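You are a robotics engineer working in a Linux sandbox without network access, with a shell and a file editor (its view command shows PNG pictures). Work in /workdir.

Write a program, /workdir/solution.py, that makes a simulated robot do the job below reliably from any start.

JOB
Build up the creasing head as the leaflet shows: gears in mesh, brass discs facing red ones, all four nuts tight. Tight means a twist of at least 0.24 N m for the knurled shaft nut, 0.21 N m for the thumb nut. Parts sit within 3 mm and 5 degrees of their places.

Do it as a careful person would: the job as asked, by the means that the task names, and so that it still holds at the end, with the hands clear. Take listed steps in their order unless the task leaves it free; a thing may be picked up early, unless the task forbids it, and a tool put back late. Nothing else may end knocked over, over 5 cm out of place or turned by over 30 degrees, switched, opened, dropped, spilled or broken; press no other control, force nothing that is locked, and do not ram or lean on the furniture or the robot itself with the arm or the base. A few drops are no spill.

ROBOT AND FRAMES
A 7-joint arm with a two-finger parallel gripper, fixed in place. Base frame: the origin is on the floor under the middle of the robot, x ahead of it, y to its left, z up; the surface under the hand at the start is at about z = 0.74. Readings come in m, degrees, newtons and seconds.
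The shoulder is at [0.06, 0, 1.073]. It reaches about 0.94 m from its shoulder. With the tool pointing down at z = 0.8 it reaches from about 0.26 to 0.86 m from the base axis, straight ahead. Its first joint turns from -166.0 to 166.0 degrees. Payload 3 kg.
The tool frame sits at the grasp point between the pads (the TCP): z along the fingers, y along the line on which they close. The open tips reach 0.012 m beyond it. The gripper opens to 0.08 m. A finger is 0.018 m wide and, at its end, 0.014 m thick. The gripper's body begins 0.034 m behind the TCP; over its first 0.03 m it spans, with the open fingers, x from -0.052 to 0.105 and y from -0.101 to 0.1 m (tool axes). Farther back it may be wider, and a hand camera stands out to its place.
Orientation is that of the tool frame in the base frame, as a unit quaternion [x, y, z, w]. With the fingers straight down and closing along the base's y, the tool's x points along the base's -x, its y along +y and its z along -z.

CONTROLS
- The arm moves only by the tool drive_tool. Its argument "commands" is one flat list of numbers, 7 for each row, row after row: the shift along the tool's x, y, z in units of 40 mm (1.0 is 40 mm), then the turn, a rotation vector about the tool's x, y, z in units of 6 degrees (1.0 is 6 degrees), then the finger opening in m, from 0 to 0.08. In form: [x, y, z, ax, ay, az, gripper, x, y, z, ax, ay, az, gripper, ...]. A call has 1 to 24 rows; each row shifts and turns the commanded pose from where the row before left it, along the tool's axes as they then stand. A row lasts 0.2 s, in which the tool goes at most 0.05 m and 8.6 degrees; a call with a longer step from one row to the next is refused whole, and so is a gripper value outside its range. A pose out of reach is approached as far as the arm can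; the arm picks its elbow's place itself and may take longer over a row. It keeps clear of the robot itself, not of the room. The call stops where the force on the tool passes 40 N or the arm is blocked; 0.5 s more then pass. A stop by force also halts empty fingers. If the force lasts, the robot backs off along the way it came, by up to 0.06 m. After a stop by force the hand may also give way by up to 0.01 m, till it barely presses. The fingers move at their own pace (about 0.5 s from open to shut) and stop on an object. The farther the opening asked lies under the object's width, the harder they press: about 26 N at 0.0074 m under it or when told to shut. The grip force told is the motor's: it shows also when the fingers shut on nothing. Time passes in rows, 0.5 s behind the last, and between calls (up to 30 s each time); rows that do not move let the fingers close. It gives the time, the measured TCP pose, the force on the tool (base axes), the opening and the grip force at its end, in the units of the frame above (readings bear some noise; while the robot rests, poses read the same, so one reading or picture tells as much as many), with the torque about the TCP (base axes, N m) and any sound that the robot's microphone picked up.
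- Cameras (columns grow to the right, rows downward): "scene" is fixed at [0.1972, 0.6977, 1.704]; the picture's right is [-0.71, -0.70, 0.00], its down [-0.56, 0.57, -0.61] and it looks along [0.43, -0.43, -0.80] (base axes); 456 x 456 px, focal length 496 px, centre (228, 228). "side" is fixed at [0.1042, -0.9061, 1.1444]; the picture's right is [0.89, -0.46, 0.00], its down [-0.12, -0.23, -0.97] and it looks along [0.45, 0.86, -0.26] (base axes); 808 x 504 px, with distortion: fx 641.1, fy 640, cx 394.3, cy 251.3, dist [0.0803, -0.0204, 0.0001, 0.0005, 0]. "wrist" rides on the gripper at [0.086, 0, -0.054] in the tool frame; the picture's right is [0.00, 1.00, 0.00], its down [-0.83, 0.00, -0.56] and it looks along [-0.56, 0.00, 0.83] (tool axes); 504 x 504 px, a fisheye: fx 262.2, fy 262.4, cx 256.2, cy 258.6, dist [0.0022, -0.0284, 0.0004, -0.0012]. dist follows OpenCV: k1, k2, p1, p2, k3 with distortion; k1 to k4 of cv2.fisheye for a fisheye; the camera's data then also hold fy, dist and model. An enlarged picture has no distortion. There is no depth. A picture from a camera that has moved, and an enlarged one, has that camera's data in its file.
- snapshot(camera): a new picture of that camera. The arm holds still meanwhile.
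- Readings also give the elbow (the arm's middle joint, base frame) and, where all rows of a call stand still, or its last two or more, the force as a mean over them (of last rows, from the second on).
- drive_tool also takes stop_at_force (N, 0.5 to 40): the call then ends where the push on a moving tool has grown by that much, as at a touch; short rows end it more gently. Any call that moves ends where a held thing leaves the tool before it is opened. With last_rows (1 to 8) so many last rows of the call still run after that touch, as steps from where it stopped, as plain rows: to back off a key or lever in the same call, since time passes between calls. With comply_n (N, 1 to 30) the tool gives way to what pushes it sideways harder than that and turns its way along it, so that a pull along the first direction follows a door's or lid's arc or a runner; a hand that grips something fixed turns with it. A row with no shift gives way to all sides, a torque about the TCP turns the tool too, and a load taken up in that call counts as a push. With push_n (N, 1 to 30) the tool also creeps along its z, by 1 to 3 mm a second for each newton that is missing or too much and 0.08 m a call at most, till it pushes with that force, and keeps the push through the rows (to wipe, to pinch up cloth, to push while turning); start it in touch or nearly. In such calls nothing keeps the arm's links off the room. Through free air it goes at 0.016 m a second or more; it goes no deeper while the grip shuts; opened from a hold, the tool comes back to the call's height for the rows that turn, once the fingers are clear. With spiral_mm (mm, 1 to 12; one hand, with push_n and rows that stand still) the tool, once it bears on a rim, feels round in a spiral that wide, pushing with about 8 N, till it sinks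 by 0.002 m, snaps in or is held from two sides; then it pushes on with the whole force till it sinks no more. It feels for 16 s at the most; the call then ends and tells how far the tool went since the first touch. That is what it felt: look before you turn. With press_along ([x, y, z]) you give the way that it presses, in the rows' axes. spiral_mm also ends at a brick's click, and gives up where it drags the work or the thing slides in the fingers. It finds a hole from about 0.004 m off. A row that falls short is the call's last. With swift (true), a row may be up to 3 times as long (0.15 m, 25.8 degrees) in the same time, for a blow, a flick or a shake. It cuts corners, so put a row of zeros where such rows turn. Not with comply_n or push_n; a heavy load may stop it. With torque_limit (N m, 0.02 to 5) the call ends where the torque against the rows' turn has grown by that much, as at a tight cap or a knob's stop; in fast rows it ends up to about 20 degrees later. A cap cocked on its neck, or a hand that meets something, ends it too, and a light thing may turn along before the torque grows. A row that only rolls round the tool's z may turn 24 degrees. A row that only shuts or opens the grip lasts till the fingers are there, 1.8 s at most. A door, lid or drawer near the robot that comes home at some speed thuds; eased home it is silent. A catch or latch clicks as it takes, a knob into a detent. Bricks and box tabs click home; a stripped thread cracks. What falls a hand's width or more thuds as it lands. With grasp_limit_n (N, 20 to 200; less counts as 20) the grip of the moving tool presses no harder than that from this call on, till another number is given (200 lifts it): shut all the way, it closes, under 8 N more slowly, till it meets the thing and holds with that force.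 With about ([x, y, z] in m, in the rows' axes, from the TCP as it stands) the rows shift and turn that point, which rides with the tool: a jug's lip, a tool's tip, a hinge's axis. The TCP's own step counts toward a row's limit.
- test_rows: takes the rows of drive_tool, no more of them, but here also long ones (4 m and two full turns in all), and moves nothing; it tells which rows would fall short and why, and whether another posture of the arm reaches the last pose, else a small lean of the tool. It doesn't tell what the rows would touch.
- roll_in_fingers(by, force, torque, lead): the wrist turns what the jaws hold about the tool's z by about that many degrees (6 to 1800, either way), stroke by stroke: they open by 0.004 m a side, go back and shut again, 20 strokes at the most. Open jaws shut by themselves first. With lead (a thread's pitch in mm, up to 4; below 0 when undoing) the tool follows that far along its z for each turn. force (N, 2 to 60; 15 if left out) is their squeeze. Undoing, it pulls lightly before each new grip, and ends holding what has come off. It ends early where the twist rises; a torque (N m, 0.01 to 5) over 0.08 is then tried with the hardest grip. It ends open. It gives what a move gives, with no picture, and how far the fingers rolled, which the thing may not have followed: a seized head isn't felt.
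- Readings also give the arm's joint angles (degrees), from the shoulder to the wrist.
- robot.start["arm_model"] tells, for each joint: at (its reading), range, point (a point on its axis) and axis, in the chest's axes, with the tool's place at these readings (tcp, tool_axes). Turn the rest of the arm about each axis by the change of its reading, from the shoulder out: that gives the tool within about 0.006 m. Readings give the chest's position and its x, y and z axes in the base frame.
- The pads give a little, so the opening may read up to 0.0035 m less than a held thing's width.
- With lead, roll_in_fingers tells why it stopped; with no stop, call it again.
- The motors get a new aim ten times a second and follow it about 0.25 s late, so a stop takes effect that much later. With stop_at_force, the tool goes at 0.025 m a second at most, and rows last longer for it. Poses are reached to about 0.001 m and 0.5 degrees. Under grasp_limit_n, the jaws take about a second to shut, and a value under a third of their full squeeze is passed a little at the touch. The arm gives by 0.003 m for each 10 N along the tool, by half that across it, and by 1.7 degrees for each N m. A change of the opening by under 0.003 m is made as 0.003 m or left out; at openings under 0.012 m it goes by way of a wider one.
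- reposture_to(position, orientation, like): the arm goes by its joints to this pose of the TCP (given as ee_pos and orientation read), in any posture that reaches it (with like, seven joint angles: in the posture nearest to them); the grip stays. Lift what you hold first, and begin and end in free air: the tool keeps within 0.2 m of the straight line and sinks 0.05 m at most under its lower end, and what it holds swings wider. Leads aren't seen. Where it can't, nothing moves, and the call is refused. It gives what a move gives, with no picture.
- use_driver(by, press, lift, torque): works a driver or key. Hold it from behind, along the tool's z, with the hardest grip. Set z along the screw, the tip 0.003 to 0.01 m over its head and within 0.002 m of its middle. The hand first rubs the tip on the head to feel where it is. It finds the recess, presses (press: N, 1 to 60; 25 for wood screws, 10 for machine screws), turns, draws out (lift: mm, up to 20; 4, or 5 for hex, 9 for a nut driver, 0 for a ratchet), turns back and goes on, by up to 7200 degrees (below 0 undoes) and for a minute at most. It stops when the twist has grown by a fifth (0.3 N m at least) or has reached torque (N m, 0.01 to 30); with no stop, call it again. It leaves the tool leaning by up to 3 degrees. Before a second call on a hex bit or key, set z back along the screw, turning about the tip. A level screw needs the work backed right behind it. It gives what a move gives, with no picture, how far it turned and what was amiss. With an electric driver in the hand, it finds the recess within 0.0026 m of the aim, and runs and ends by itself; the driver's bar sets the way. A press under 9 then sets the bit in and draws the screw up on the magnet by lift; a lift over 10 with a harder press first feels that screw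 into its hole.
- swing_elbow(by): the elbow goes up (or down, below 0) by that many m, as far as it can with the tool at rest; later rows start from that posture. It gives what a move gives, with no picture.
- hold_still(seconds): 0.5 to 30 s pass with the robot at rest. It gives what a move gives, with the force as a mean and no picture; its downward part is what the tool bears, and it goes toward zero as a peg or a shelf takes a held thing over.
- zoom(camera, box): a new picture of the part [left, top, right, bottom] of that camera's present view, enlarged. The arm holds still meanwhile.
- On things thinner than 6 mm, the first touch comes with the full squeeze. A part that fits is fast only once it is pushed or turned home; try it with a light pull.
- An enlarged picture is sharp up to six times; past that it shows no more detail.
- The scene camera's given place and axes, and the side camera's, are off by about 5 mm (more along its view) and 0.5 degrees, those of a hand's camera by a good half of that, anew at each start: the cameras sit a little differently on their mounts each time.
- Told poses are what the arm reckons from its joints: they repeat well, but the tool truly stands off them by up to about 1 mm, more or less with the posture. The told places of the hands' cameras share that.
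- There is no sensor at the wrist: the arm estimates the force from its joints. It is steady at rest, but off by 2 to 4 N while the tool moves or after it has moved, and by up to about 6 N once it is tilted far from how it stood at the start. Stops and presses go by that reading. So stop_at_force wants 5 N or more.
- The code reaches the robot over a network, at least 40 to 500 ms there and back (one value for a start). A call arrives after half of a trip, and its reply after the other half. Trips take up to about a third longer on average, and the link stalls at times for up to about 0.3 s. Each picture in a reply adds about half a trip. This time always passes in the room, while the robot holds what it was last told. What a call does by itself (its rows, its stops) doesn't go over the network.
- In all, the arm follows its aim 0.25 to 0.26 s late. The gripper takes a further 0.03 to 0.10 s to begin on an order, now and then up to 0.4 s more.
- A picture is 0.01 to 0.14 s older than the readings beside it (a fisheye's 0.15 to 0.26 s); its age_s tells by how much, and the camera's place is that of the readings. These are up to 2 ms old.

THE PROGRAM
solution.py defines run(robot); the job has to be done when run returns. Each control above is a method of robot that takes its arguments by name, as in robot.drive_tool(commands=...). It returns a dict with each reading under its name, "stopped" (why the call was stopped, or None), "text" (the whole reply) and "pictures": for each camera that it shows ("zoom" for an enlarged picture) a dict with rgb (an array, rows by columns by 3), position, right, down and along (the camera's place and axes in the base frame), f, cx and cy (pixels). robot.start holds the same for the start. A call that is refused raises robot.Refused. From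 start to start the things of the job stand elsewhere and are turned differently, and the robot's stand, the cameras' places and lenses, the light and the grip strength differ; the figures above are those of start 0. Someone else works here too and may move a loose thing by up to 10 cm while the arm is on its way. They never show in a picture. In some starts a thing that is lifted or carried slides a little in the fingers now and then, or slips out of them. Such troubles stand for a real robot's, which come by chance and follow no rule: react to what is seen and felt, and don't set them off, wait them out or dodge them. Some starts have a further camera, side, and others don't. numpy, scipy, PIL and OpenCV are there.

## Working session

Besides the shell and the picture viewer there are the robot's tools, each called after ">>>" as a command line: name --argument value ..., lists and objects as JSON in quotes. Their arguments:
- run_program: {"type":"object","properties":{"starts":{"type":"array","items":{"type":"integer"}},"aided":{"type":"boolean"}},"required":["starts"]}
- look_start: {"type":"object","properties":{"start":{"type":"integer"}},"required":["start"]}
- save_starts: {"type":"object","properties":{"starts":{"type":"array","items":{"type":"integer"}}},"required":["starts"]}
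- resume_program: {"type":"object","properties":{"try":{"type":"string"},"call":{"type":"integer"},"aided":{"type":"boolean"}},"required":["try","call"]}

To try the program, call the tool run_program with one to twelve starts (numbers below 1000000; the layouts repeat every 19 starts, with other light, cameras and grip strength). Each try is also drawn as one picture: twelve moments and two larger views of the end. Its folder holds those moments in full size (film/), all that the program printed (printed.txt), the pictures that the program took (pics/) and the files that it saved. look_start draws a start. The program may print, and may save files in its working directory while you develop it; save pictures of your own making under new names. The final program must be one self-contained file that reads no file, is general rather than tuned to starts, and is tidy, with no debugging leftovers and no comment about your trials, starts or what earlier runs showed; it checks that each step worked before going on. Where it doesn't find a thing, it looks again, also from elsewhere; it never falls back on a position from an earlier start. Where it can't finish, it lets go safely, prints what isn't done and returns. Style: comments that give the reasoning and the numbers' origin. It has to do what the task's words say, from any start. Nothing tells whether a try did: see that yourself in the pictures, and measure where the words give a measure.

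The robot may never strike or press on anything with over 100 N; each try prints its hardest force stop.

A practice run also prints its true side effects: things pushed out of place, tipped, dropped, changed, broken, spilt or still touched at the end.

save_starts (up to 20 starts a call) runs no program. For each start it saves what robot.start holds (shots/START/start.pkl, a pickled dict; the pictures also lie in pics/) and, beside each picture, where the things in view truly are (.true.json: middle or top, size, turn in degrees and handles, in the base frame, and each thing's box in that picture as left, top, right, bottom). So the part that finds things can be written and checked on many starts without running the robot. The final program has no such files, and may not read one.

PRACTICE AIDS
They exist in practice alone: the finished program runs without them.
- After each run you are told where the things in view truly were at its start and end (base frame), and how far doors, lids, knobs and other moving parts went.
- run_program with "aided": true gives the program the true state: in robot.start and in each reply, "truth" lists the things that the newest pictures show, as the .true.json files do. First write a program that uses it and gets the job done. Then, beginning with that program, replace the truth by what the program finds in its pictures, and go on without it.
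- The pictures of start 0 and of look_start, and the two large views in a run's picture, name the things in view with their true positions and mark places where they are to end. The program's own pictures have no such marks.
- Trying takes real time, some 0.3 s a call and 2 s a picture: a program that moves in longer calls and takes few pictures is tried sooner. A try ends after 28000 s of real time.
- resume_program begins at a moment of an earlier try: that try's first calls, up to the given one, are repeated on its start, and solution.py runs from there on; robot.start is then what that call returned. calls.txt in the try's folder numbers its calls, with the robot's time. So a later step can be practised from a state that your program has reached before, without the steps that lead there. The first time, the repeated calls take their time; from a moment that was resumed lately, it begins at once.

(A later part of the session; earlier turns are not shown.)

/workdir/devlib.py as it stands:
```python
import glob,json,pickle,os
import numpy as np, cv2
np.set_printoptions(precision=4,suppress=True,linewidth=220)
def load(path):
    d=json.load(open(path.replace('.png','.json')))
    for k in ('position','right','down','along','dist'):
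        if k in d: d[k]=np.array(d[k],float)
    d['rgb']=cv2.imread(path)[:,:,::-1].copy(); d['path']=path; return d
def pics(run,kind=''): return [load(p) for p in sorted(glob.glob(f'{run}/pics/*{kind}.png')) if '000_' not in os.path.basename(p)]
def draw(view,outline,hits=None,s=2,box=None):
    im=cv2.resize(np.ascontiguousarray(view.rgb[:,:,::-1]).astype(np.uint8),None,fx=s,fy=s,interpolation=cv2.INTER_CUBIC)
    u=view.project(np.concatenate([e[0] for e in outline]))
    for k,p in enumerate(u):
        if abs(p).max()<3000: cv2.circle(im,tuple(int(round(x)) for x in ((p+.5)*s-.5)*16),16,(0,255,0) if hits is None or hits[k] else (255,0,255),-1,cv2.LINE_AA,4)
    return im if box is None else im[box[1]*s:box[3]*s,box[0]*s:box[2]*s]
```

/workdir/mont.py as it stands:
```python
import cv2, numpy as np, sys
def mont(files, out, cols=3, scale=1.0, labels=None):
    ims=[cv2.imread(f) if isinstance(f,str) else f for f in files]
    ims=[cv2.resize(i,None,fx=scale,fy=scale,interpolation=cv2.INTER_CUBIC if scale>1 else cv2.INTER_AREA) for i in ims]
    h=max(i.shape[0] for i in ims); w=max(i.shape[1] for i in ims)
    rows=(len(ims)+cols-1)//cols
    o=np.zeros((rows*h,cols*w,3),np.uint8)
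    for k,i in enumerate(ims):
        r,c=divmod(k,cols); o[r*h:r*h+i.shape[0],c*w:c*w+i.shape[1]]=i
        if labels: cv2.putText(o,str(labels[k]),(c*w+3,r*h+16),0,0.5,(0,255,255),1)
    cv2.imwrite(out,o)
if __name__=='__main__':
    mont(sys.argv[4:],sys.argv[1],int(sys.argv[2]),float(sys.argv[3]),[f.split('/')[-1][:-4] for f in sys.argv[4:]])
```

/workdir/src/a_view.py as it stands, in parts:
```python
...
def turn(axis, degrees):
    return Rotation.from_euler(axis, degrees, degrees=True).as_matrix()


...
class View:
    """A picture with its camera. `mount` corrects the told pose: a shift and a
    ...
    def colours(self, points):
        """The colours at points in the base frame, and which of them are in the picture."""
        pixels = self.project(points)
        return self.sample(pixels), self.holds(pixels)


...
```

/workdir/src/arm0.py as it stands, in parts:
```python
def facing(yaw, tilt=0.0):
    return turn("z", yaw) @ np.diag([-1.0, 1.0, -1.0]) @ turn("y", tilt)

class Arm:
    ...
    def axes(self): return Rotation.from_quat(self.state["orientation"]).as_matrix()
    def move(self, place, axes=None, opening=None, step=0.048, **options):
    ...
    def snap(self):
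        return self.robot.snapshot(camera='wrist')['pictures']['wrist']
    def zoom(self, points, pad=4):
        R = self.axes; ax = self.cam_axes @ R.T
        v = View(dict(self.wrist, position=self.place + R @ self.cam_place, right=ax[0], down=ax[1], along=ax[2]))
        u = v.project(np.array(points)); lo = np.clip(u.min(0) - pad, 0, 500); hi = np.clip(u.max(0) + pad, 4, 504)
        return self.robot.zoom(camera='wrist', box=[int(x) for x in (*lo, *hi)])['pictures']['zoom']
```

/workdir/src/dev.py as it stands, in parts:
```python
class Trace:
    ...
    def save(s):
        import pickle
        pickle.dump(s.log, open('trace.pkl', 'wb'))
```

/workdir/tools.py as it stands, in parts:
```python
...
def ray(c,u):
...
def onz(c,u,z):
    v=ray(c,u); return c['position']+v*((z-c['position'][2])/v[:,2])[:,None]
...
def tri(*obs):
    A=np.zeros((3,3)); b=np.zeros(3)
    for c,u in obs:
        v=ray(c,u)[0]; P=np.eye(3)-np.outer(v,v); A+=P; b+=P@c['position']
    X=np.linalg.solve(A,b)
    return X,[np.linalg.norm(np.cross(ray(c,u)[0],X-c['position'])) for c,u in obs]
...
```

View /workdir/v/a.png

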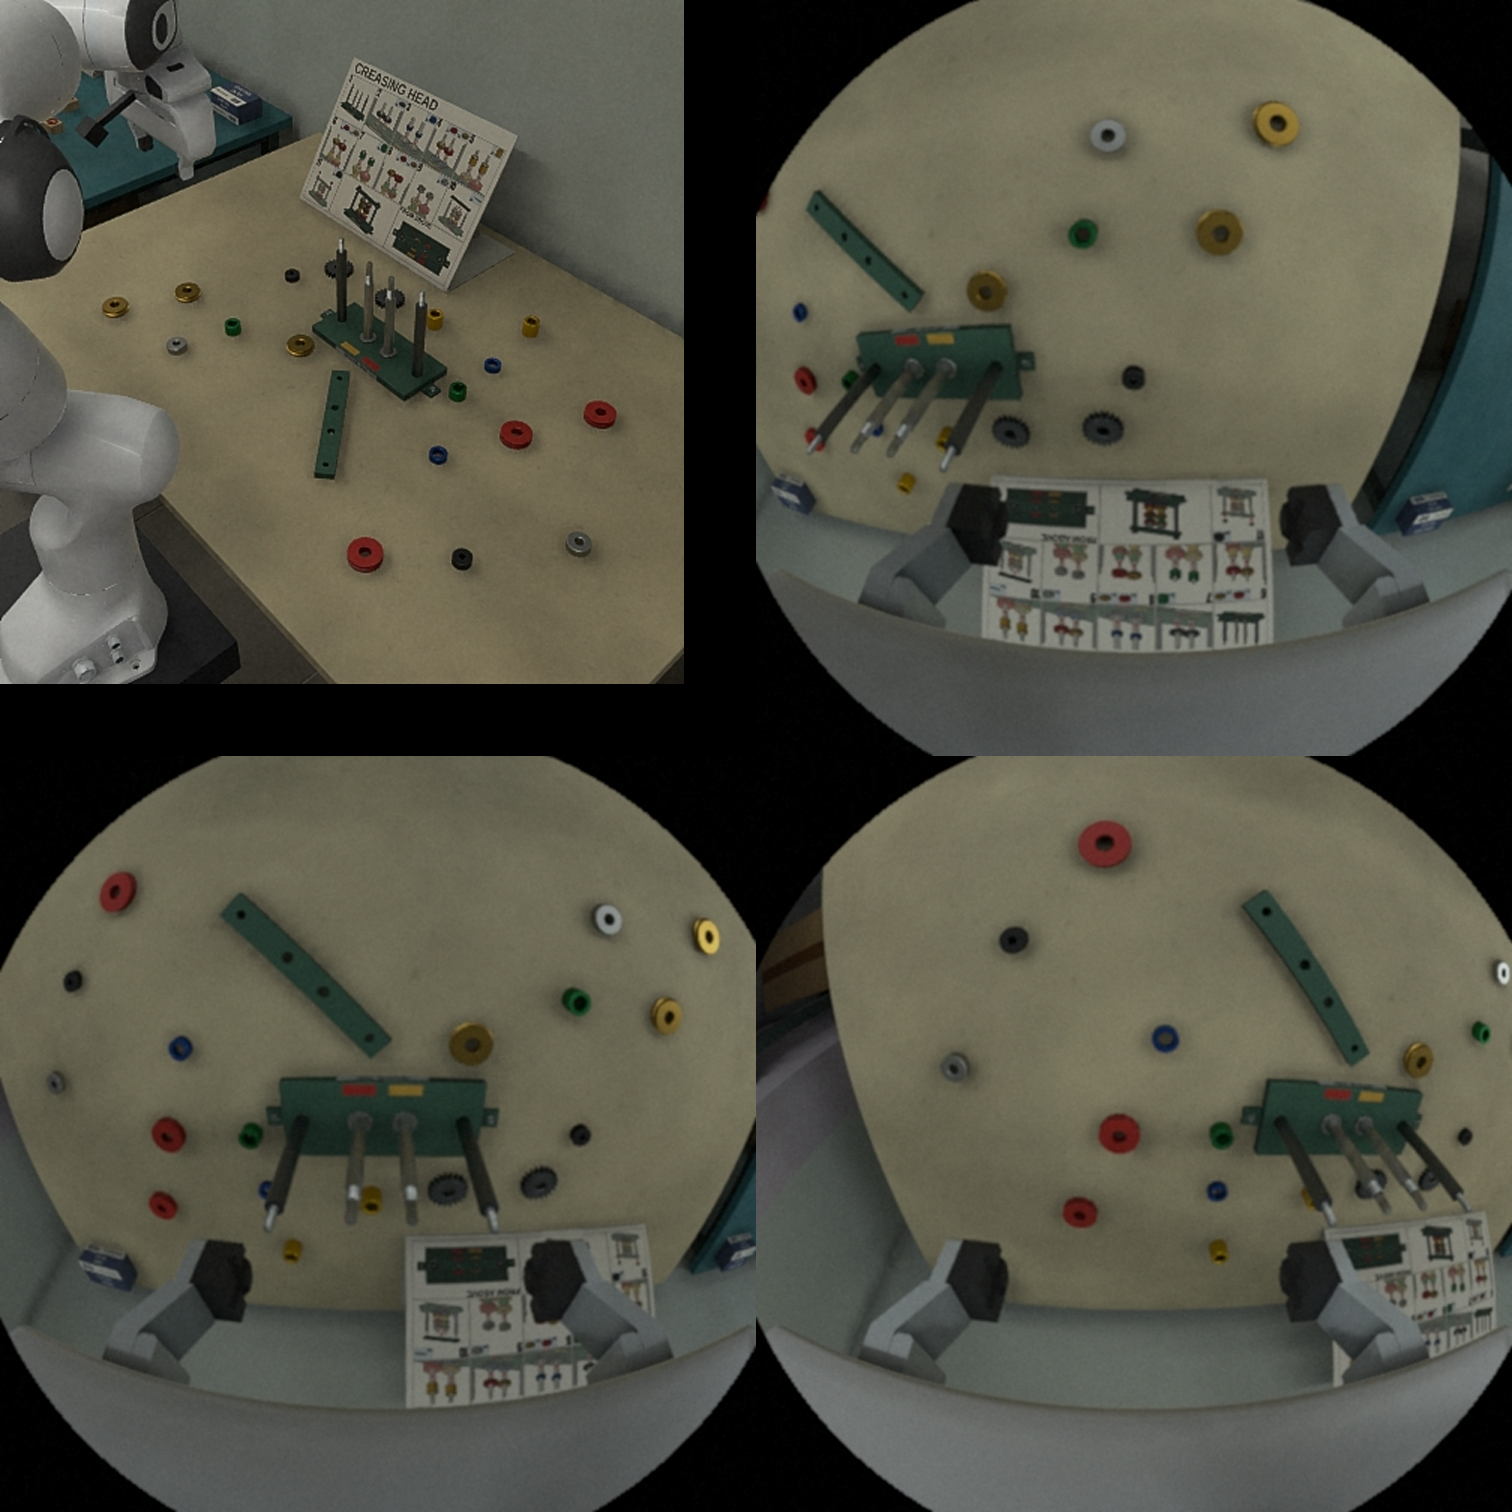

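```bash
cd /workdir && cat > t_leaf.py <<'EOF'
import tools as T, glob, numpy as np, pickle, cv2
from devlib import *; from mont import mont
exec(open('src/a_view.py').read())
S=T.load('surv/12/pics/000_scene.png'); W=[T.load(p) for p in sorted(glob.glob('surv/12/pics/*_wrist.png'))[1:4]]
cal=pickle.load(open('cal.pkl','rb'))
B=cal[12][6:9]*[1,1,0]
a,e=T.tri((S,np.array([446,290])/1.5),(W[0],np.array([237,477])/1.5),(W[1],np.array([405,480])/1.5)); print(a-B,e)
b,e=T.tri((S,np.array([301,203])/1.5),(W[0],np.array([512,479])/1.5),(W[1],np.array([645,469])/1.5)); print(b-B,e)
v=T.ray(S,np.array([517,134])/1.5)[0]; c=S['position']+v*(a[1]-S['position'][1])/v[1]; print(c-B)
v=T.ray(S,np.array([354,57])/1.5)[0]; d=S['position']+v*(b[1]-S['position'][1])/v[1]; print(d-B)
ims=[]
for n in range(19):
    q=cal[n]; R=turn('z',q[9]); Bn=q[6:9]*[1,1,0]
    s,t=np.meshgrid(np.linspace(-0.1,1.1,372),np.linspace(1.1,-0.1,290))
    P=(b-B)+s[...,None]*(a-b)+t[...,None]*((c-a)+(d-b))/2
    V=View(load(f'surv/{n}/pics/000_scene.png'))
    rgb,ok=V.colours(Bn+P@R.T); ims.append(np.clip(rgb[...,::-1]*1.3*ok[...,None],0,255).astype(np.uint8))
mont(ims,'v/a.png',4,1,list(range(19)))
EOF
python3 t_leaf.py
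```

```text
[0.2128 0.035  0.7366] [np.float64(0.008109138835255715), np.float64(0.003158859915988898), np.float64(0.005337422239718077)]
[0.2264 0.4733 0.7207] [np.float64(0.009277543891277563), np.float64(0.0017146590008932103), np.float64(0.010655178155884869)]
[0.3668 0.035  1.0055]
[0.3853 0.4733 0.9919]
```

View /workdir/v/a.png

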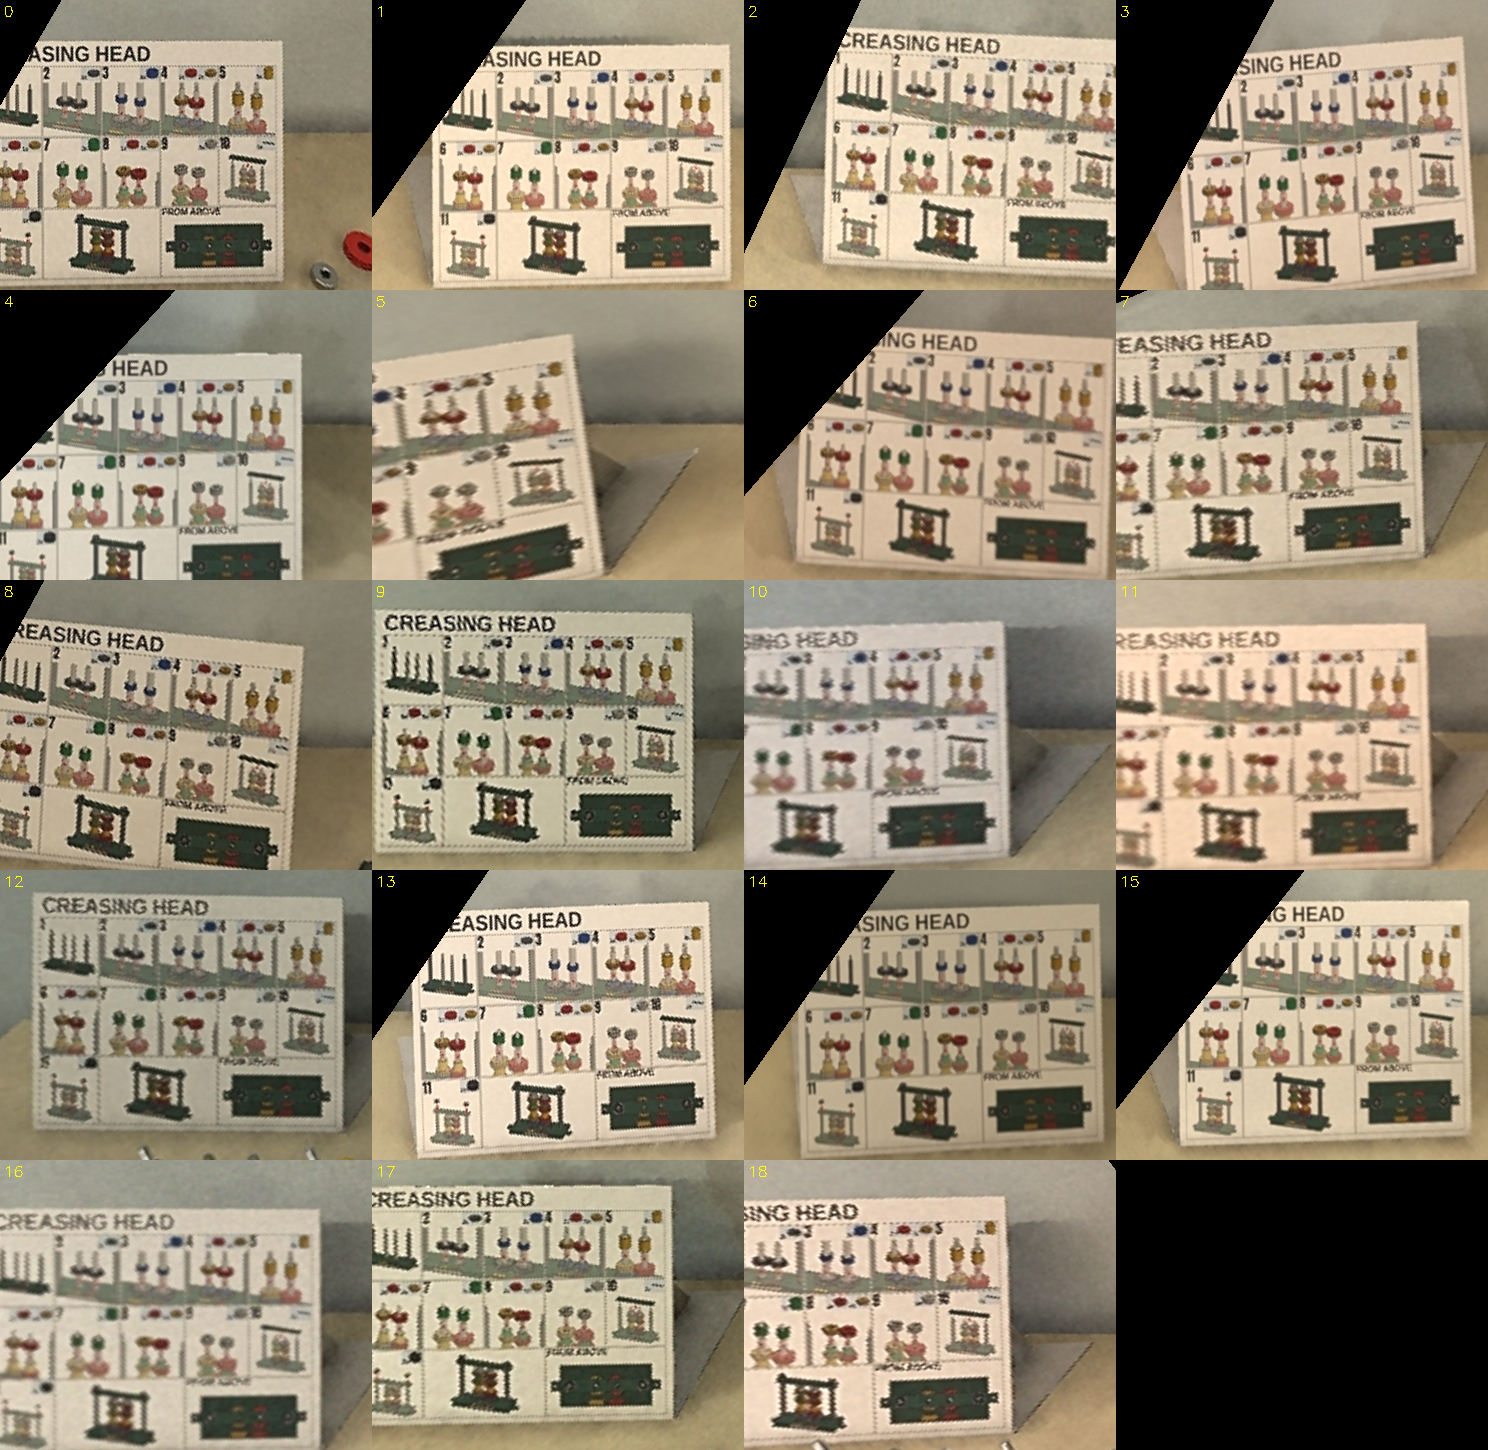

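```bash
cd /workdir && python3 - <<'EOF'
import tools as T, numpy as np, json
W=T.load('surv/0/pics/002_wrist.png')
print(T.onz(W,[[122.5,238],[199,302.5],[229.5,222.5],[400,306]],0.752))
for t in json.load(open('shots/0/pics/000_scene.true.json'))['things']: print(t['name'],t['centre'],t['yaw'])
EOF
cat > src/test1.py <<'EOF'
def run(robot):
    robot=Trace(robot); a=Arm(robot)
    try: print(open('/workdir/mont.py').read()[:20])
    except Exception as e: print(e)
    B=np.array([0.6608,0.0497,0.0])
    def pick(xy,yaw,z=0.7545):
        a.move([*xy,0.98],facing(yaw),0.08); a.move([*xy,0.80]); a.move([*xy,z],step=0.025,stop_at_force=10)
        a.move(a.aim[0],opening=0.0); print('held',a.state['gripper_width'],a.state['grip_force'],a.state['ee_pos'],a.state['contact_force'])
        a.move([*xy,0.98]); time.sleep(.3)
        a.zoom([a.place+d for d in ([.04,0,0],[-.04,0,0],[0,.04,0],[0,-.04,0])])
    def drop(y,yaw):
        p=B+[0,y,0]
        a.move(p+[0,0,0.98],facing(yaw)); a.move(p+[0,0,0.935]); time.sleep(.3); a.snap()
        a.move(p+[0,0,0.886],stop_at_force=8); print('down',a.state['ee_pos'],a.state['contact_force'],a.state['stopped'])
        a.move(a.aim[0],opening=0.08); print(a.state['text'])
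        a.move(p+[0,0,0.98]); a.move(B+[-0.03,0,0.98],facing(0)); time.sleep(.3)
        a.zoom([B+[0,s*0.07,0.76] for s in (-1,1)]+[B+[s*0.05,0,0.76] for s in (-1,1)])
    pick((0.447,0.356),60); drop(0.025,90)
    pick((0.584,0.173),45); drop(-0.025,90)
    pick((0.628,-0.256),0); drop(0.025,90)
    robot.save()
EOF
cat src/a_view.py src/arm0.py src/dev.py src/test1.py > solution.py
```

```text
[[ 0.65681351 -0.45624574  0.752     ]
 [ 0.81112412 -0.32772888  0.752     ]
 [ 0.63086378 -0.25410142  0.752     ]
 [ 0.83343402  0.12249268  0.752     ]]
drive gear [0.447, 0.356, 0.746] 47.0
short blue spacer [0.628, -0.256, 0.746] -30.0
brass creasing disc [0.493, 0.491, 0.747] -161.0
long yellow spacer [0.598, -0.153, 0.754] -48.0
brass creasing disc [0.633, 0.392, 0.747] -79.0
medium green spacer [0.56, -0.229, 0.75] -115.0
brass creasing disc [0.645, 0.288, 0.747] 107.0
drive gear [0.584, 0.173, 0.746] 38.0
short blue spacer [0.793, -0.018, 0.746] -140.0
red grooved disc [0.737, 0.089, 0.747] -109.0
long yellow spacer [0.685, -0.099, 0.754] 12.0
red grooved disc [0.873, 0.054, 0.747] -152.0
medium green spacer [0.734, 0.386, 0.75] -113.0
red grooved disc [0.843, -0.097, 0.747] 29.0
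bridge bar [0.471, 0.045, 0.746] -4.0
knurled shaft nut [0.81, -0.331, 0.747] 18.0
```

>>> run_program --starts '[0]' --aided true

```text
start 0: the program ran to its end; ended at 68 s after 42 calls; force stops 2, the hardest at 79 N; side effects: none; picture: runs/008_start0/film.png
truly, at the start (base frame, m): drive gear middle [0.447, 0.356, 0.746], turned 47.0 degrees; short blue spacer middle [0.628, -0.256, 0.746], turned -30.0 degrees; brass creasing disc middle [0.493, 0.491, 0.747], turned -161.0 degrees; long yellow spacer middle [0.598, -0.153, 0.754], turned -48.0 degrees; brass creasing disc middle [0.633, 0.392, 0.747], turned -79.0 degrees; medium green spacer middle [0.56, -0.229, 0.75], turned -115.0 degrees; brass creasing disc middle [0.645, 0.288, 0.747], turned 107.0 degrees; drive gear middle [0.584, 0.173, 0.746], turned 38.0 degrees; short blue spacer middle [0.793, -0.018, 0.746], turned -140.0 degrees; red grooved disc middle [0.737, 0.089, 0.747], turned -109.0 degrees; long yellow spacer middle [0.685, -0.099, 0.754], turned 12.0 degrees; red grooved disc middle [0.873, 0.054, 0.747], turned -152.0 degrees; medium green spacer middle [0.734, 0.386, 0.75], turned -113.0 degrees; red grooved disc middle [0.843, -0.097, 0.747], turned 29.0 degrees; bridge bar middle [0.471, 0.045, 0.746], turned -4.0 degrees; knurled shaft nut middle [0.81, -0.331, 0.747], turned 18.0 degrees
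truly, at the end (base frame, m): drive gear middle [0.66, 0.075, 0.766], turned 84.0 degrees; short blue spacer middle [0.66, 0.075, 0.778], turned 50.0 degrees; brass creasing disc middle [0.493, 0.491, 0.747], turned -161.0 degrees; long yellow spacer middle [0.598, -0.153, 0.754], turned -48.0 degrees; brass creasing disc middle [0.633, 0.392, 0.747], turned -79.0 degrees; medium green spacer middle [0.56, -0.229, 0.75], turned -115.0 degrees; brass creasing disc middle [0.645, 0.288, 0.747], turned 107.0 degrees; drive gear middle [0.584, 0.173, 0.746], turned 38.0 degrees; short blue spacer middle [0.793, -0.018, 0.746], turned -140.0 degrees; red grooved disc middle [0.737, 0.089, 0.747], turned -109.0 degrees; long yellow spacer middle [0.685, -0.099, 0.754], turned 12.0 degrees; red grooved disc middle [0.873, 0.054, 0.747], turned -152.0 degrees; medium green spacer middle [0.734, 0.386, 0.75], turned -113.0 degrees; red grooved disc middle [0.843, -0.097, 0.747], turned 29.0 degrees; bridge bar middle [0.471, 0.045, 0.746], turned -4.0 degrees; knurled shaft nut middle [0.81, -0.331, 0.747], turned 18.0 degrees
import cv2, numpy as
held 0.0539 25.6 [0.4462, 0.3557, 0.7539] [-0.1, -2.9, 1.3]
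down [0.6611, 0.0747, 0.8858] [-0.8, -1.9, 0.6] None
clock: 20.0
ee_pos: [0.661, 0.0747, 0.8859]
orientation: [-0.707, 0.708, 0.0, 0.0]
contact_force: [-0.6, -2.6, 1.8]
mean force: [-0.63, -2.41, 1.3]
torque: [0.24, -0.2, 0.1]
gripper_width: 0.0798
grip_force: 0.1
joint angles: [1.5, 24.0, 5.8, 115.1, -3.5, 41.0, -80.5]
elbow: [0.263, 0.0141, 1.328]
joints allow a turn about the tool's z of: [240.0, -160.0]
chest position: [0.0002, -0.0, 1.0729]
chest axes: [[1.0, 0.0, 0.0], [0.0, 1.0, 0.0], [0.0, 0.0, 1.0]]
held 0.0 18.8 [0.5857, 0.1697, 0.8024] [0.4, -2.4, -0.7]
down [0.661, 0.0248, 0.9272] [-1.0, -0.6, 2.6] stopped in row 1: the force on the tool changed by as much as was asked; the commanded pose now lies on the row's line, as far along as the tool got
clock: 39.8
ee_pos: [0.6609, 0.0248, 0.9271]
orientation: [-0.706, 0.708, 0.002, -0.003]
contact_force: [-0.5, -0.7, 1.6]
mean force: [-0.65, -0.61, 1.77]
torque: [0.12, -0.36, -0.06]
gripper_width: 0.08
grip_force: 0.0
joint angles: [0.2, 19.4, 2.3, 114.9, -1.0, 46.1, -86.8]
elbow: [0.243, 0.004, 1.3439]
joints allow a turn about the tool's z of: [240.0, -130.0]
chest position: [0.0002, -0.0, 1.0729]
chest axes: [[1.0, 0.0, 0.0], [0.0, 1.0, 0.0], [0.0, 0.0, 1.0]]
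stops so far: 2, the hardest at 79 N
held 0.0272 26.6 [0.629, -0.2566, 0.7541] [-2.1, -0.6, 0.6]
down [0.6611, 0.0747, 0.8857] [0.9, -1.4, 2.2] None
clock: 62.9
ee_pos: [0.6604, 0.0738, 0.886]
orientation: [-0.706, 0.708, 0.001, 0.002]
contact_force: [-0.7, -2.5, 1.6]
mean force: [-0.28, -2.16, 1.49]
torque: [0.3, -0.3, 0.04]
gripper_width: 0.0798
grip_force: 0.1
joint angles: [1.6, 23.9, 5.5, 115.3, -3.0, 40.8, -80.9]
elbow: [0.2631, 0.014, 1.3289]
joints allow a turn about the tool's z of: [240.0, -160.0]
chest position: [0.0002, -0.0, 1.0729]
chest axes: [[1.0, 0.0, 0.0], [0.0, 1.0, 0.0], [0.0, 0.0, 1.0]]
stops so far: 2, the hardest at 79 N
```

```bash
cd /workdir && ls runs/008_start0/pics | grep png | tr '\n' ' '; python3 mont.py v/a.png 3 0.95 $(ls runs/008_start0/pics/*.png | grep -v 000_); cut -c1-230 runs/008_start0/trace.txt | sed -n 14,22p
```

```text
000_scene.png 000_side.png 000_wrist.png 008_zoom.png 011_wrist.png 018_zoom.png 025_zoom.png 029_wrist.png 035_zoom.png 043_zoom.png 047_wrist.png 053_zoom.png 14 [34] zoom {'camera': 'wrist', 'box': [190, 158, 320, 247]}
15 [35] drive_tool {'commands': 6} 26.6 [0.5833, 0.1736, 0.9799] [-0.385, 0.923, -0.001, -0.002] [1.1, -1.4, 0.8] [0.4, -0.04, 0.07] 0.0798 0.1 [12.0, 7.0, 6.5, 124.0, -1.1, 49.2, -26.2] None {}
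16 [37] drive_tool {'commands': 4} 28.5 [0.5852, 0.1705, 0.8043] [-0.371, 0.928, 0.002, 0.007] [-2.1, -1.7, 1.1] [0.29, -0.43, -0.08] 0.0798 0.0 [14.3, 27.0, 3.3, 126.7, -2.8, 25.7, -23.8] stopped in row 4: the force on the tool p
17 [38] drive_tool {'commands': 2, 'stop_at_force': 10} 29.7 [0.5862, 0.1698, 0.8027] [-0.371, 0.928, -0.001, 0.013] [-0.6, -1.1, 0.9] [0.19, -0.35, 0.09] 0.0798 0.2 [14.7, 27.2, 2.9, 126.9, -3.3, 24.5, -23.3] stopped in row 1: th
18 [40] drive_tool {'commands': 1} 31.2 [0.5857, 0.1697, 0.8024] [-0.371, 0.928, -0.001, 0.013] [0.4, -2.4, -0.7] [0.32, -0.25, 0.15] 0.0 18.8 [14.7, 27.2, 2.9, 127.0, -3.4, 24.5, -23.2] None {'mean force': [0.33, -1.83, -1.16], '
19 [41] drive_tool {'commands': 4} 32.8 [0.5839, 0.1731, 0.9796] [-0.371, 0.928, -0.001, 0.012] [-0.7, -0.1, 0.6] [0.26, -0.25, -0.06] 0.0 18.5 [13.5, 6.4, 4.9, 125.3, -0.8, 46.9, -24.7] None {'stops so far': '2, the hardest at 79
20 [43] zoom {'camera': 'wrist', 'box': [159, 309, 350, 397]}
21 [45] drive_tool {'commands': 6} 35.3 [0.6609, 0.0246, 0.9798] [0.708, -0.707, -0.004, 0.002] [0.9, -2.8, -0.7] [0.38, -0.09, 0.05] 0.0 19.0 [0.2, 14.9, 2.2, 112.8, -0.5, 52.7, -87.4] None {'stops so far': '2, the hardest at 79 
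22 [46] drive_tool {'commands': 1} 36.4 [0.6606, 0.0248, 0.9352] [-0.706, 0.708, 0.002, -0.003] [0.6, -1.1, 0.0] [0.16, -0.19, -0.09] 0.0 19.1 [0.2, 18.6, 2.2, 114.8, -0.9, 47.0, -86.9] None {'stops so far': '2, the hardest at 79 
```

View /workdir/v/a.png

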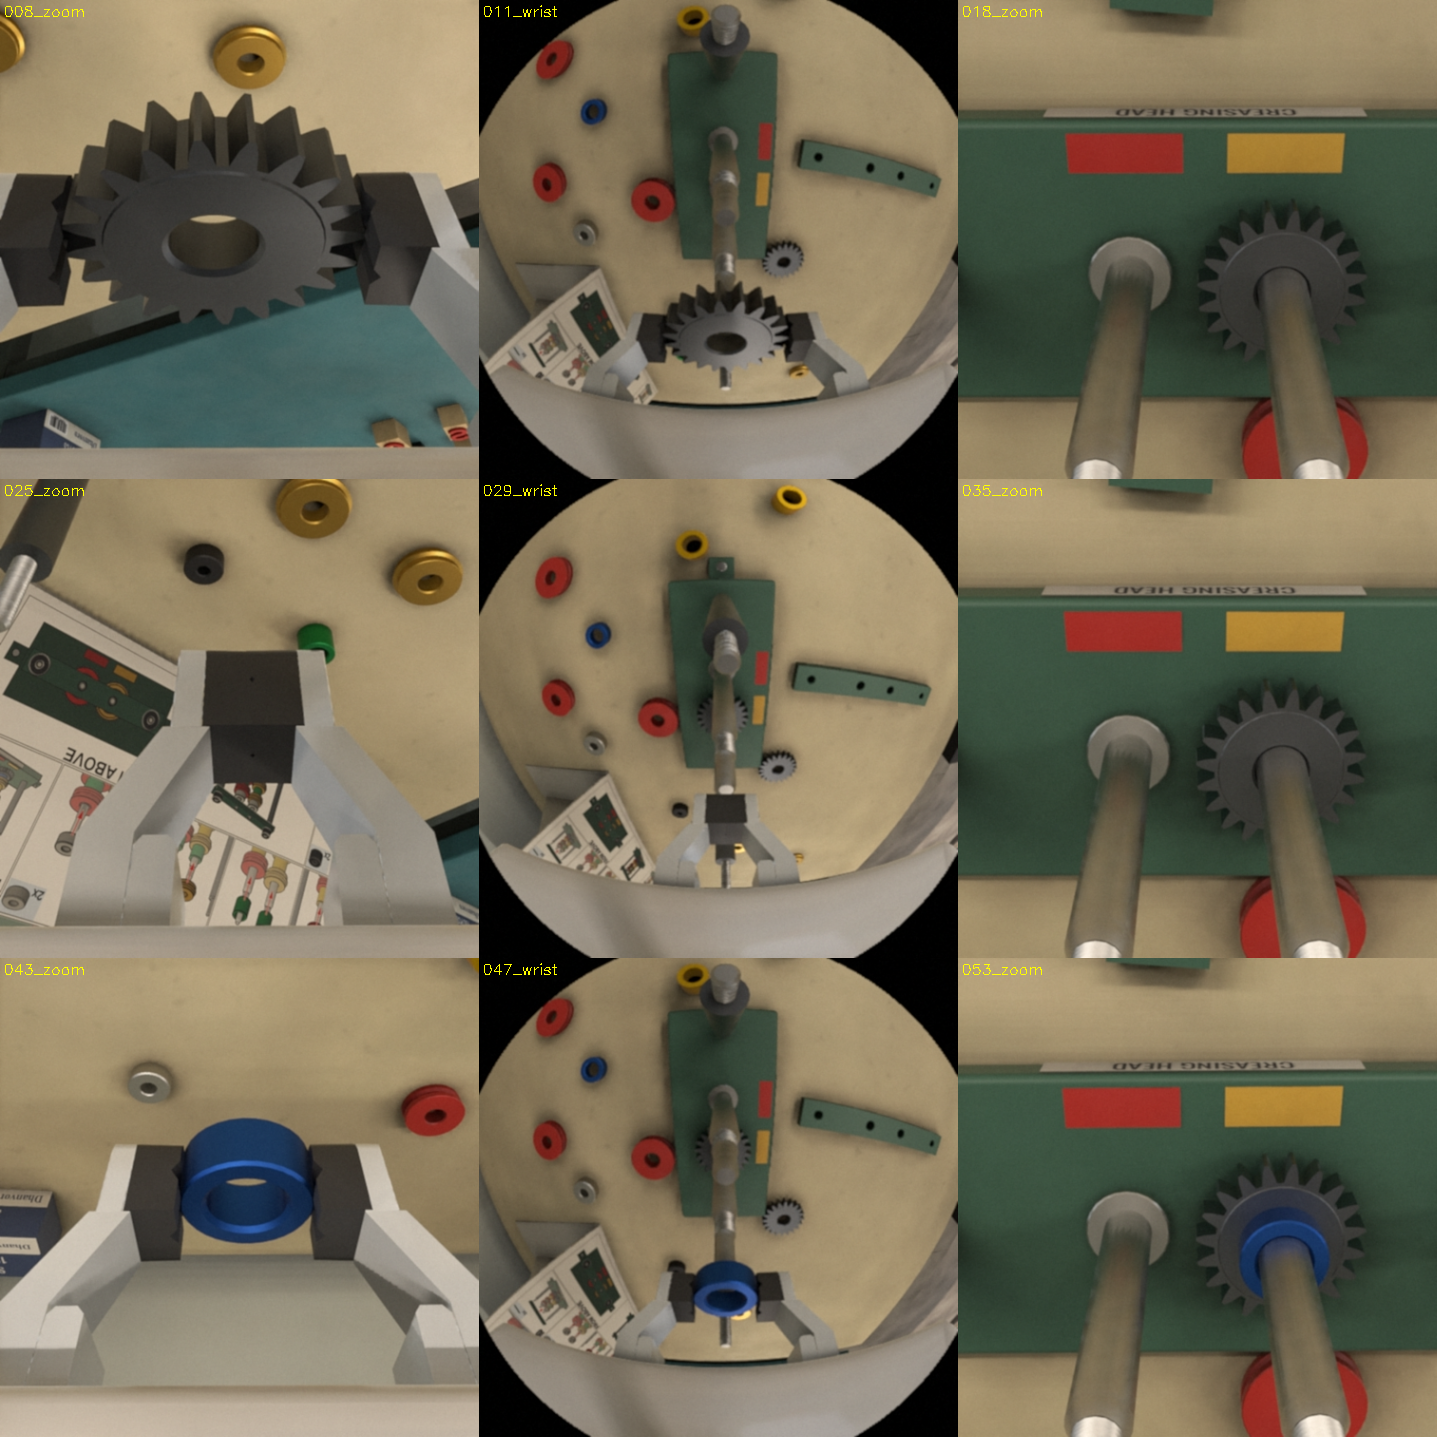

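```bash
cd /workdir && tail -3 runs/008_start0/calls.txt | cut -c1-200; cat > src/test1.py <<'EOF'
def run(robot):
    import pickle
    st=pickle.load(open('/workdir/shots/0/start.pkl','rb'))
    robot=Trace(robot)
    a=Arm.__new__(Arm); a.robot=robot; a.opening=0.08; a.state=st; a.wrist=st['pictures']['wrist']
    v=View(a.wrist); a.cam_place = a.axes.T @ (v.eye - a.place); a.cam_axes = v.axes @ a.axes
    a.state=robot.hold_still(seconds=0.5); a.aim=(a.place,a.axes)
    B=np.array([0.6606,0.0499,0.0])
    def inhand(): time.sleep(.3); a.zoom([a.place+d for d in ([.04,0,0],[-.04,0,0],[0,.04,0],[0,-.04,0])])
    def pick(xy,yaw,z=0.7535,tilt=0):
        a.move([*xy,0.98],facing(yaw,tilt),0.08); a.move([*xy,0.80],step=0.03); a.move([*xy,z],step=0.025,stop_at_force=10)
        a.move(a.aim[0],opening=0.0); print('held',a.state['gripper_width'],a.state['grip_force'],a.state['ee_pos'],a.state['contact_force'])
        a.move([*xy,0.98]); inhand()
    def look():
        a.move(B+[-0.03,0,0.98],facing(0)); time.sleep(.3)
        a.zoom([B+[0,s*0.07,0.76] for s in (-1,1)]+[B+[s*0.05,0,0.76] for s in (-1,1)])
    def drop(y,yaw):
        p=B+[0,y,0]
        a.move(p+[0,0,0.98],facing(yaw)); a.move(p+[0,0,0.935])
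        a.move(p+[0,0,0.886],stop_at_force=8); print('down',a.state['ee_pos'],a.state['contact_force'],a.state['stopped'])
        a.move(a.aim[0],opening=0.08); print(a.state['text'][-200:])
        a.move(p+[0,0,0.98]); look()
    pick((0.585,0.173),0); drop(-0.025,86)
    pick((0.811,-0.331),-22,0.756,10); print(a.axes[:,2])
    a.move([0.5,-0.35,0.98]); a.move([0.5,-0.35,0.78]); a.move([0.5,-0.35,0.75],stop_at_force=6); print('set',a.place); a.move(a.aim[0],opening=0.06); a.move([0.5,-0.35,0.85])
    pick((0.5,-0.35),0,0.7535)
    p=B+[0,0.025,0]
    a.move(p+[0,0,0.98],facing(90)); a.move(p+[0,0,0.935]); a.move(p+[0,0,0.886],step=0.01,stop_at_force=6); print(a.state['text']); inhand()
    robot.save()
EOF
cat src/a_view.py src/arm0.py src/dev.py src/test1.py > solution.py
```

```text
40 64.2 s drive_tool
41 67.2 s drive_tool
42 67.7 s zoom
```

>>> resume_program --try "runs/008_start0" --call 41

```text
start 0: the program ran to its end; ended at 127 s after 35 calls; force stops 3, the hardest at 79 N; side effects: none; picture: runs/009_start0/film.png
truly, at the start (base frame, m): drive gear middle [0.447, 0.356, 0.746], turned 47.0 degrees; short blue spacer middle [0.628, -0.256, 0.746], turned -30.0 degrees; brass creasing disc middle [0.493, 0.491, 0.747], turned -161.0 degrees; long yellow spacer middle [0.598, -0.153, 0.754], turned -48.0 degrees; brass creasing disc middle [0.633, 0.392, 0.747], turned -79.0 degrees; medium green spacer middle [0.56, -0.229, 0.75], turned -115.0 degrees; brass creasing disc middle [0.645, 0.288, 0.747], turned 107.0 degrees; drive gear middle [0.584, 0.173, 0.746], turned 38.0 degrees; short blue spacer middle [0.793, -0.018, 0.746], turned -140.0 degrees; red grooved disc middle [0.737, 0.089, 0.747], turned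 -109.0 degrees; long yellow spacer middle [0.685, -0.099, 0.754], turned 12.0 degrees; red grooved disc middle [0.873, 0.054, 0.747], turned -152.0 degrees; medium green spacer middle [0.734, 0.386, 0.75], turned -113.0 degrees; red grooved disc middle [0.843, -0.097, 0.747], turned 29.0 degrees; bridge bar middle [0.471, 0.045, 0.746], turned -4.0 degrees; knurled shaft nut middle [0.81, -0.331, 0.747], turned 18.0 degrees
truly, at the end (base frame, m): drive gear middle [0.66, 0.075, 0.766], turned 88.0 degrees; short blue spacer middle [0.66, 0.075, 0.778], turned 54.0 degrees; brass creasing disc middle [0.493, 0.491, 0.747], turned -161.0 degrees; long yellow spacer middle [0.598, -0.153, 0.754], turned -48.0 degrees; brass creasing disc middle [0.633, 0.392, 0.747], turned -79.0 degrees; medium green spacer middle [0.56, -0.229, 0.75], turned -115.0 degrees; brass creasing disc middle [0.645, 0.288, 0.747], turned 107.0 degrees; drive gear middle [0.66, 0.025, 0.766], turned 121.0 degrees; short blue spacer middle [0.793, -0.018, 0.746], turned -140.0 degrees; red grooved disc middle [0.737, 0.089, 0.747], turned -109.0 degrees; long yellow spacer middle [0.685, -0.099, 0.754], turned 12.0 degrees; red grooved disc middle [0.873, 0.054, 0.747], turned -152.0 degrees; medium green spacer middle [0.734, 0.386, 0.75], turned -113.0 degrees; red grooved disc middle [0.843, -0.097, 0.747], turned 29.0 degrees; bridge bar middle [0.471, 0.045, 0.746], turned -4.0 degrees; knurled shaft nut middle [0.81, -0.331, 0.747], turned 18.0 degrees
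held 0.0542 26.3 [0.5844, 0.1731, 0.7534] [-1.2, -2.4, 1.0]
down [0.6603, 0.0251, 0.8856] [0.5, -1.4, -0.8] None
]
joints allow a turn about the tool's z of: [240.0, -160.0]
chest position: [0.0002, -0.0, 1.0729]
chest axes: [[1.0, 0.0, 0.0], [0.0, 1.0, 0.0], [0.0, 0.0, 1.0]]
stops so far: 2, the hardest at 79 N
held 0.0 19.0 [0.7844, -0.2623, 0.7567] [1.7, -0.5, -0.6]
[-0.12993425  0.04666868 -0.99042371]
set [ 0.4766 -0.3052  0.7545]
held 0.0 18.4 [0.5, -0.3497, 0.7534] [-1.6, -0.4, -0.3]
clock: 126.1
ee_pos: [0.6601, 0.0743, 0.9273]
orientation: [-0.707, 0.707, 0.001, 0.003]
contact_force: [-1.4, -0.6, 2.3]
torque: [0.26, -0.11, 0.01]
gripper_width: 0.0
grip_force: 18.4
joint angles: [-14.9, 21.3, 23.0, 114.4, -10.9, 46.3, -75.7]
elbow: [0.2469, -0.016, 1.34]
joints allow a turn about the tool's z of: [210.0, -160.0]
chest position: [0.0001, -0.0, 1.0729]
chest axes: [[1.0, 0.0, 0.0001], [0.0, 1.0, 0.0], [-0.0001, 0.0, 1.0]]
stops so far: 3, the hardest at 79 N
stopped in row 2: the force on the tool changed by as much as was asked; the commanded pose now lies on the row's line, as far along as the tool got
```

```bash
cd /workdir && cut -c1-420 runs/009_start0/trace.txt | sed -n 14,24p; cat runs/009_start0/calls.txt | sed -n '52,58p'
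```

```text
14 [32] zoom {'camera': 'wrist', 'box': [191, 159, 321, 248]}
15 [35] drive_tool {'commands': 9} 93.4 [0.7795, -0.2629, 0.9795] [0.154, 0.986, 0.014, -0.07] [0.3, -1.5, -0.7] [0.22, -0.2, -0.04] 0.08 0.1 [-17.3, 64.9, -9.7, 28.1, 8.6, 95.5, -4.1] None {'out of reach, approached as far as the arm can': 'row 8 (row 8: the arm is stretched; short by 0.028 m and 2.0 degrees)', 'stops so far': '2, the hardest at 79 N'}
16 [38] drive_tool {'commands': 6} 95.4 [0.7848, -0.2639, 0.8002] [0.154, 0.985, 0.015, -0.071] [-0.8, -1.1, -0.8] [0.39, -0.27, 0.04] 0.08 0.0 [-16.8, 74.2, -8.5, 37.4, 8.5, 77.1, -4.5] None {'stops so far': '2, the hardest at 79 N'}
17 [40] drive_tool {'commands': 2, 'stop_at_force': 10} 98.6 [0.7841, -0.2622, 0.7571] [0.155, 0.985, 0.013, -0.069] [0.0, -2.3, 2.0] [0.45, -0.31, -0.03] 0.08 0.0 [-22.3, 85.2, 10.0, 23.5, -10.2, 79.8, -0.4] None {'stops so far': '2, the hardest at 79 N'}
18 [42] drive_tool {'commands': 1} 100.1 [0.7844, -0.2623, 0.7567] [0.155, 0.986, 0.013, -0.068] [1.7, -0.5, -0.6] [0.2, -0.13, 0.05] 0.0 19.0 [-22.2, 85.4, 9.7, 23.1, -10.0, 79.8, -0.5] None {'mean force': [0.99, -1.01, 0.16], 'stops so far': '2, the hardest at 79 N'}
19 [44] drive_tool {'commands': 5} 102.0 [0.7789, -0.2628, 0.98] [0.155, 0.986, 0.013, -0.068] [1.4, -1.8, 0.9] [0.26, 0.03, 0.03] 0.0 19.4 [-20.6, 61.8, 1.7, 33.3, -1.5, 92.9, -1.9] None {'stops so far': '2, the hardest at 79 N'}
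20 [46] zoom {'camera': 'wrist', 'box': [162, 275, 364, 417]}
21 [48] drive_tool {'commands': 7} 105.2 [0.4699, -0.3037, 0.9706] [0.153, 0.986, 0.013, -0.067] [0.3, -0.9, -0.7] [0.18, -0.23, 0.08] 0.0 19.3 [-31.6, 4.8, -4.3, 126.9, -2.2, 55.9, -17.0] None {'stops so far': '2, the hardest at 79 N'}
22 [50] drive_tool {'commands': 5} 107.0 [0.4761, -0.3051, 0.7714] [0.154, 0.986, 0.013, -0.069] [0.1, -1.9, 1.6] [0.42, -0.15, -0.01] 0.0 19.0 [-33.5, 29.6, -2.2, 126.8, -2.1, 31.5, -15.9] None {'stops so far': '2, the hardest at 79 N'}
23 [52] drive_tool {'commands': 1, 'stop_at_force': 6} 108.7 [0.4766, -0.3052, 0.7545] [0.154, 0.986, 0.012, -0.069] [0.5, -3.2, 1.3] [0.48, -0.16, -0.01] 0.0 0.3 [-33.5, 32.1, -2.2, 126.1, -2.1, 29.6, -15.9] stopped in row 1: the force on the tool passed its limit at 40 N (the readings are from after the stop); the commanded pose is now the measured one {'stops so far': '3, the hardest at 79 N', 'stopped in row 1': 
24 [53] drive_tool {'commands': 1} 110.0 [0.4767, -0.305, 0.7546] [0.154, 0.986, 0.012, -0.069] [0.5, -2.8, 0.9] [0.47, -0.15, 0.01] 0.0602 0.0 [-33.5, 32.0, -2.3, 126.2, -2.1, 29.5, -15.8] None {'mean force': [0.69, -2.93, 0.89], 'stops so far': '3, the hardest at 79 N'}
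52 86.0 s drive_tool
53 87.1 s drive_tool
54 90.0 s drive_tool
55 90.6 s zoom
56 93.4 s drive_tool
57 95.4 s drive_tool
58 98.6 s drive_tool
```

```bash
cd /workdir && python3 - <<'EOF'
s=open('src/test1.py').read()
i=s.index("    pick((0.585")
s=s[:i]+'''    pick((0.811,-0.331),-22,0.756,-12); print(a.axes[:,2])
    a.move([0.5,-0.35,0.98]); a.move([0.5,-0.35,0.762]); a.move([0.5,-0.35,0.754],step=0.001,stop_at_force=6); print('set',a.place); a.move(a.aim[0],opening=0.06); a.move([0.5,-0.35,0.85])
    pick((0.5,-0.35),0,0.7535)
    p=B+[0,0.025,0]
    a.move(p+[0,0,0.98],facing(90)); a.move(p+[0,0,0.932]); a.move(p+[0,0,0.886],step=0.002,stop_at_force=6); print(a.state['text']); inhand()
    for k in range(3):
        a.state=robot.roll_in_fingers(by=1800,force=15,torque=0.3,lead=1.75); print(a.state['text']); a.aim=(a.place,a.axes); inhand()
    robot.save()
'''
open('src/test1.py','w').write(s)
EOF
cat src/a_view.py src/arm0.py src/dev.py src/test1.py > solution.py
```

```text
(no output)
```

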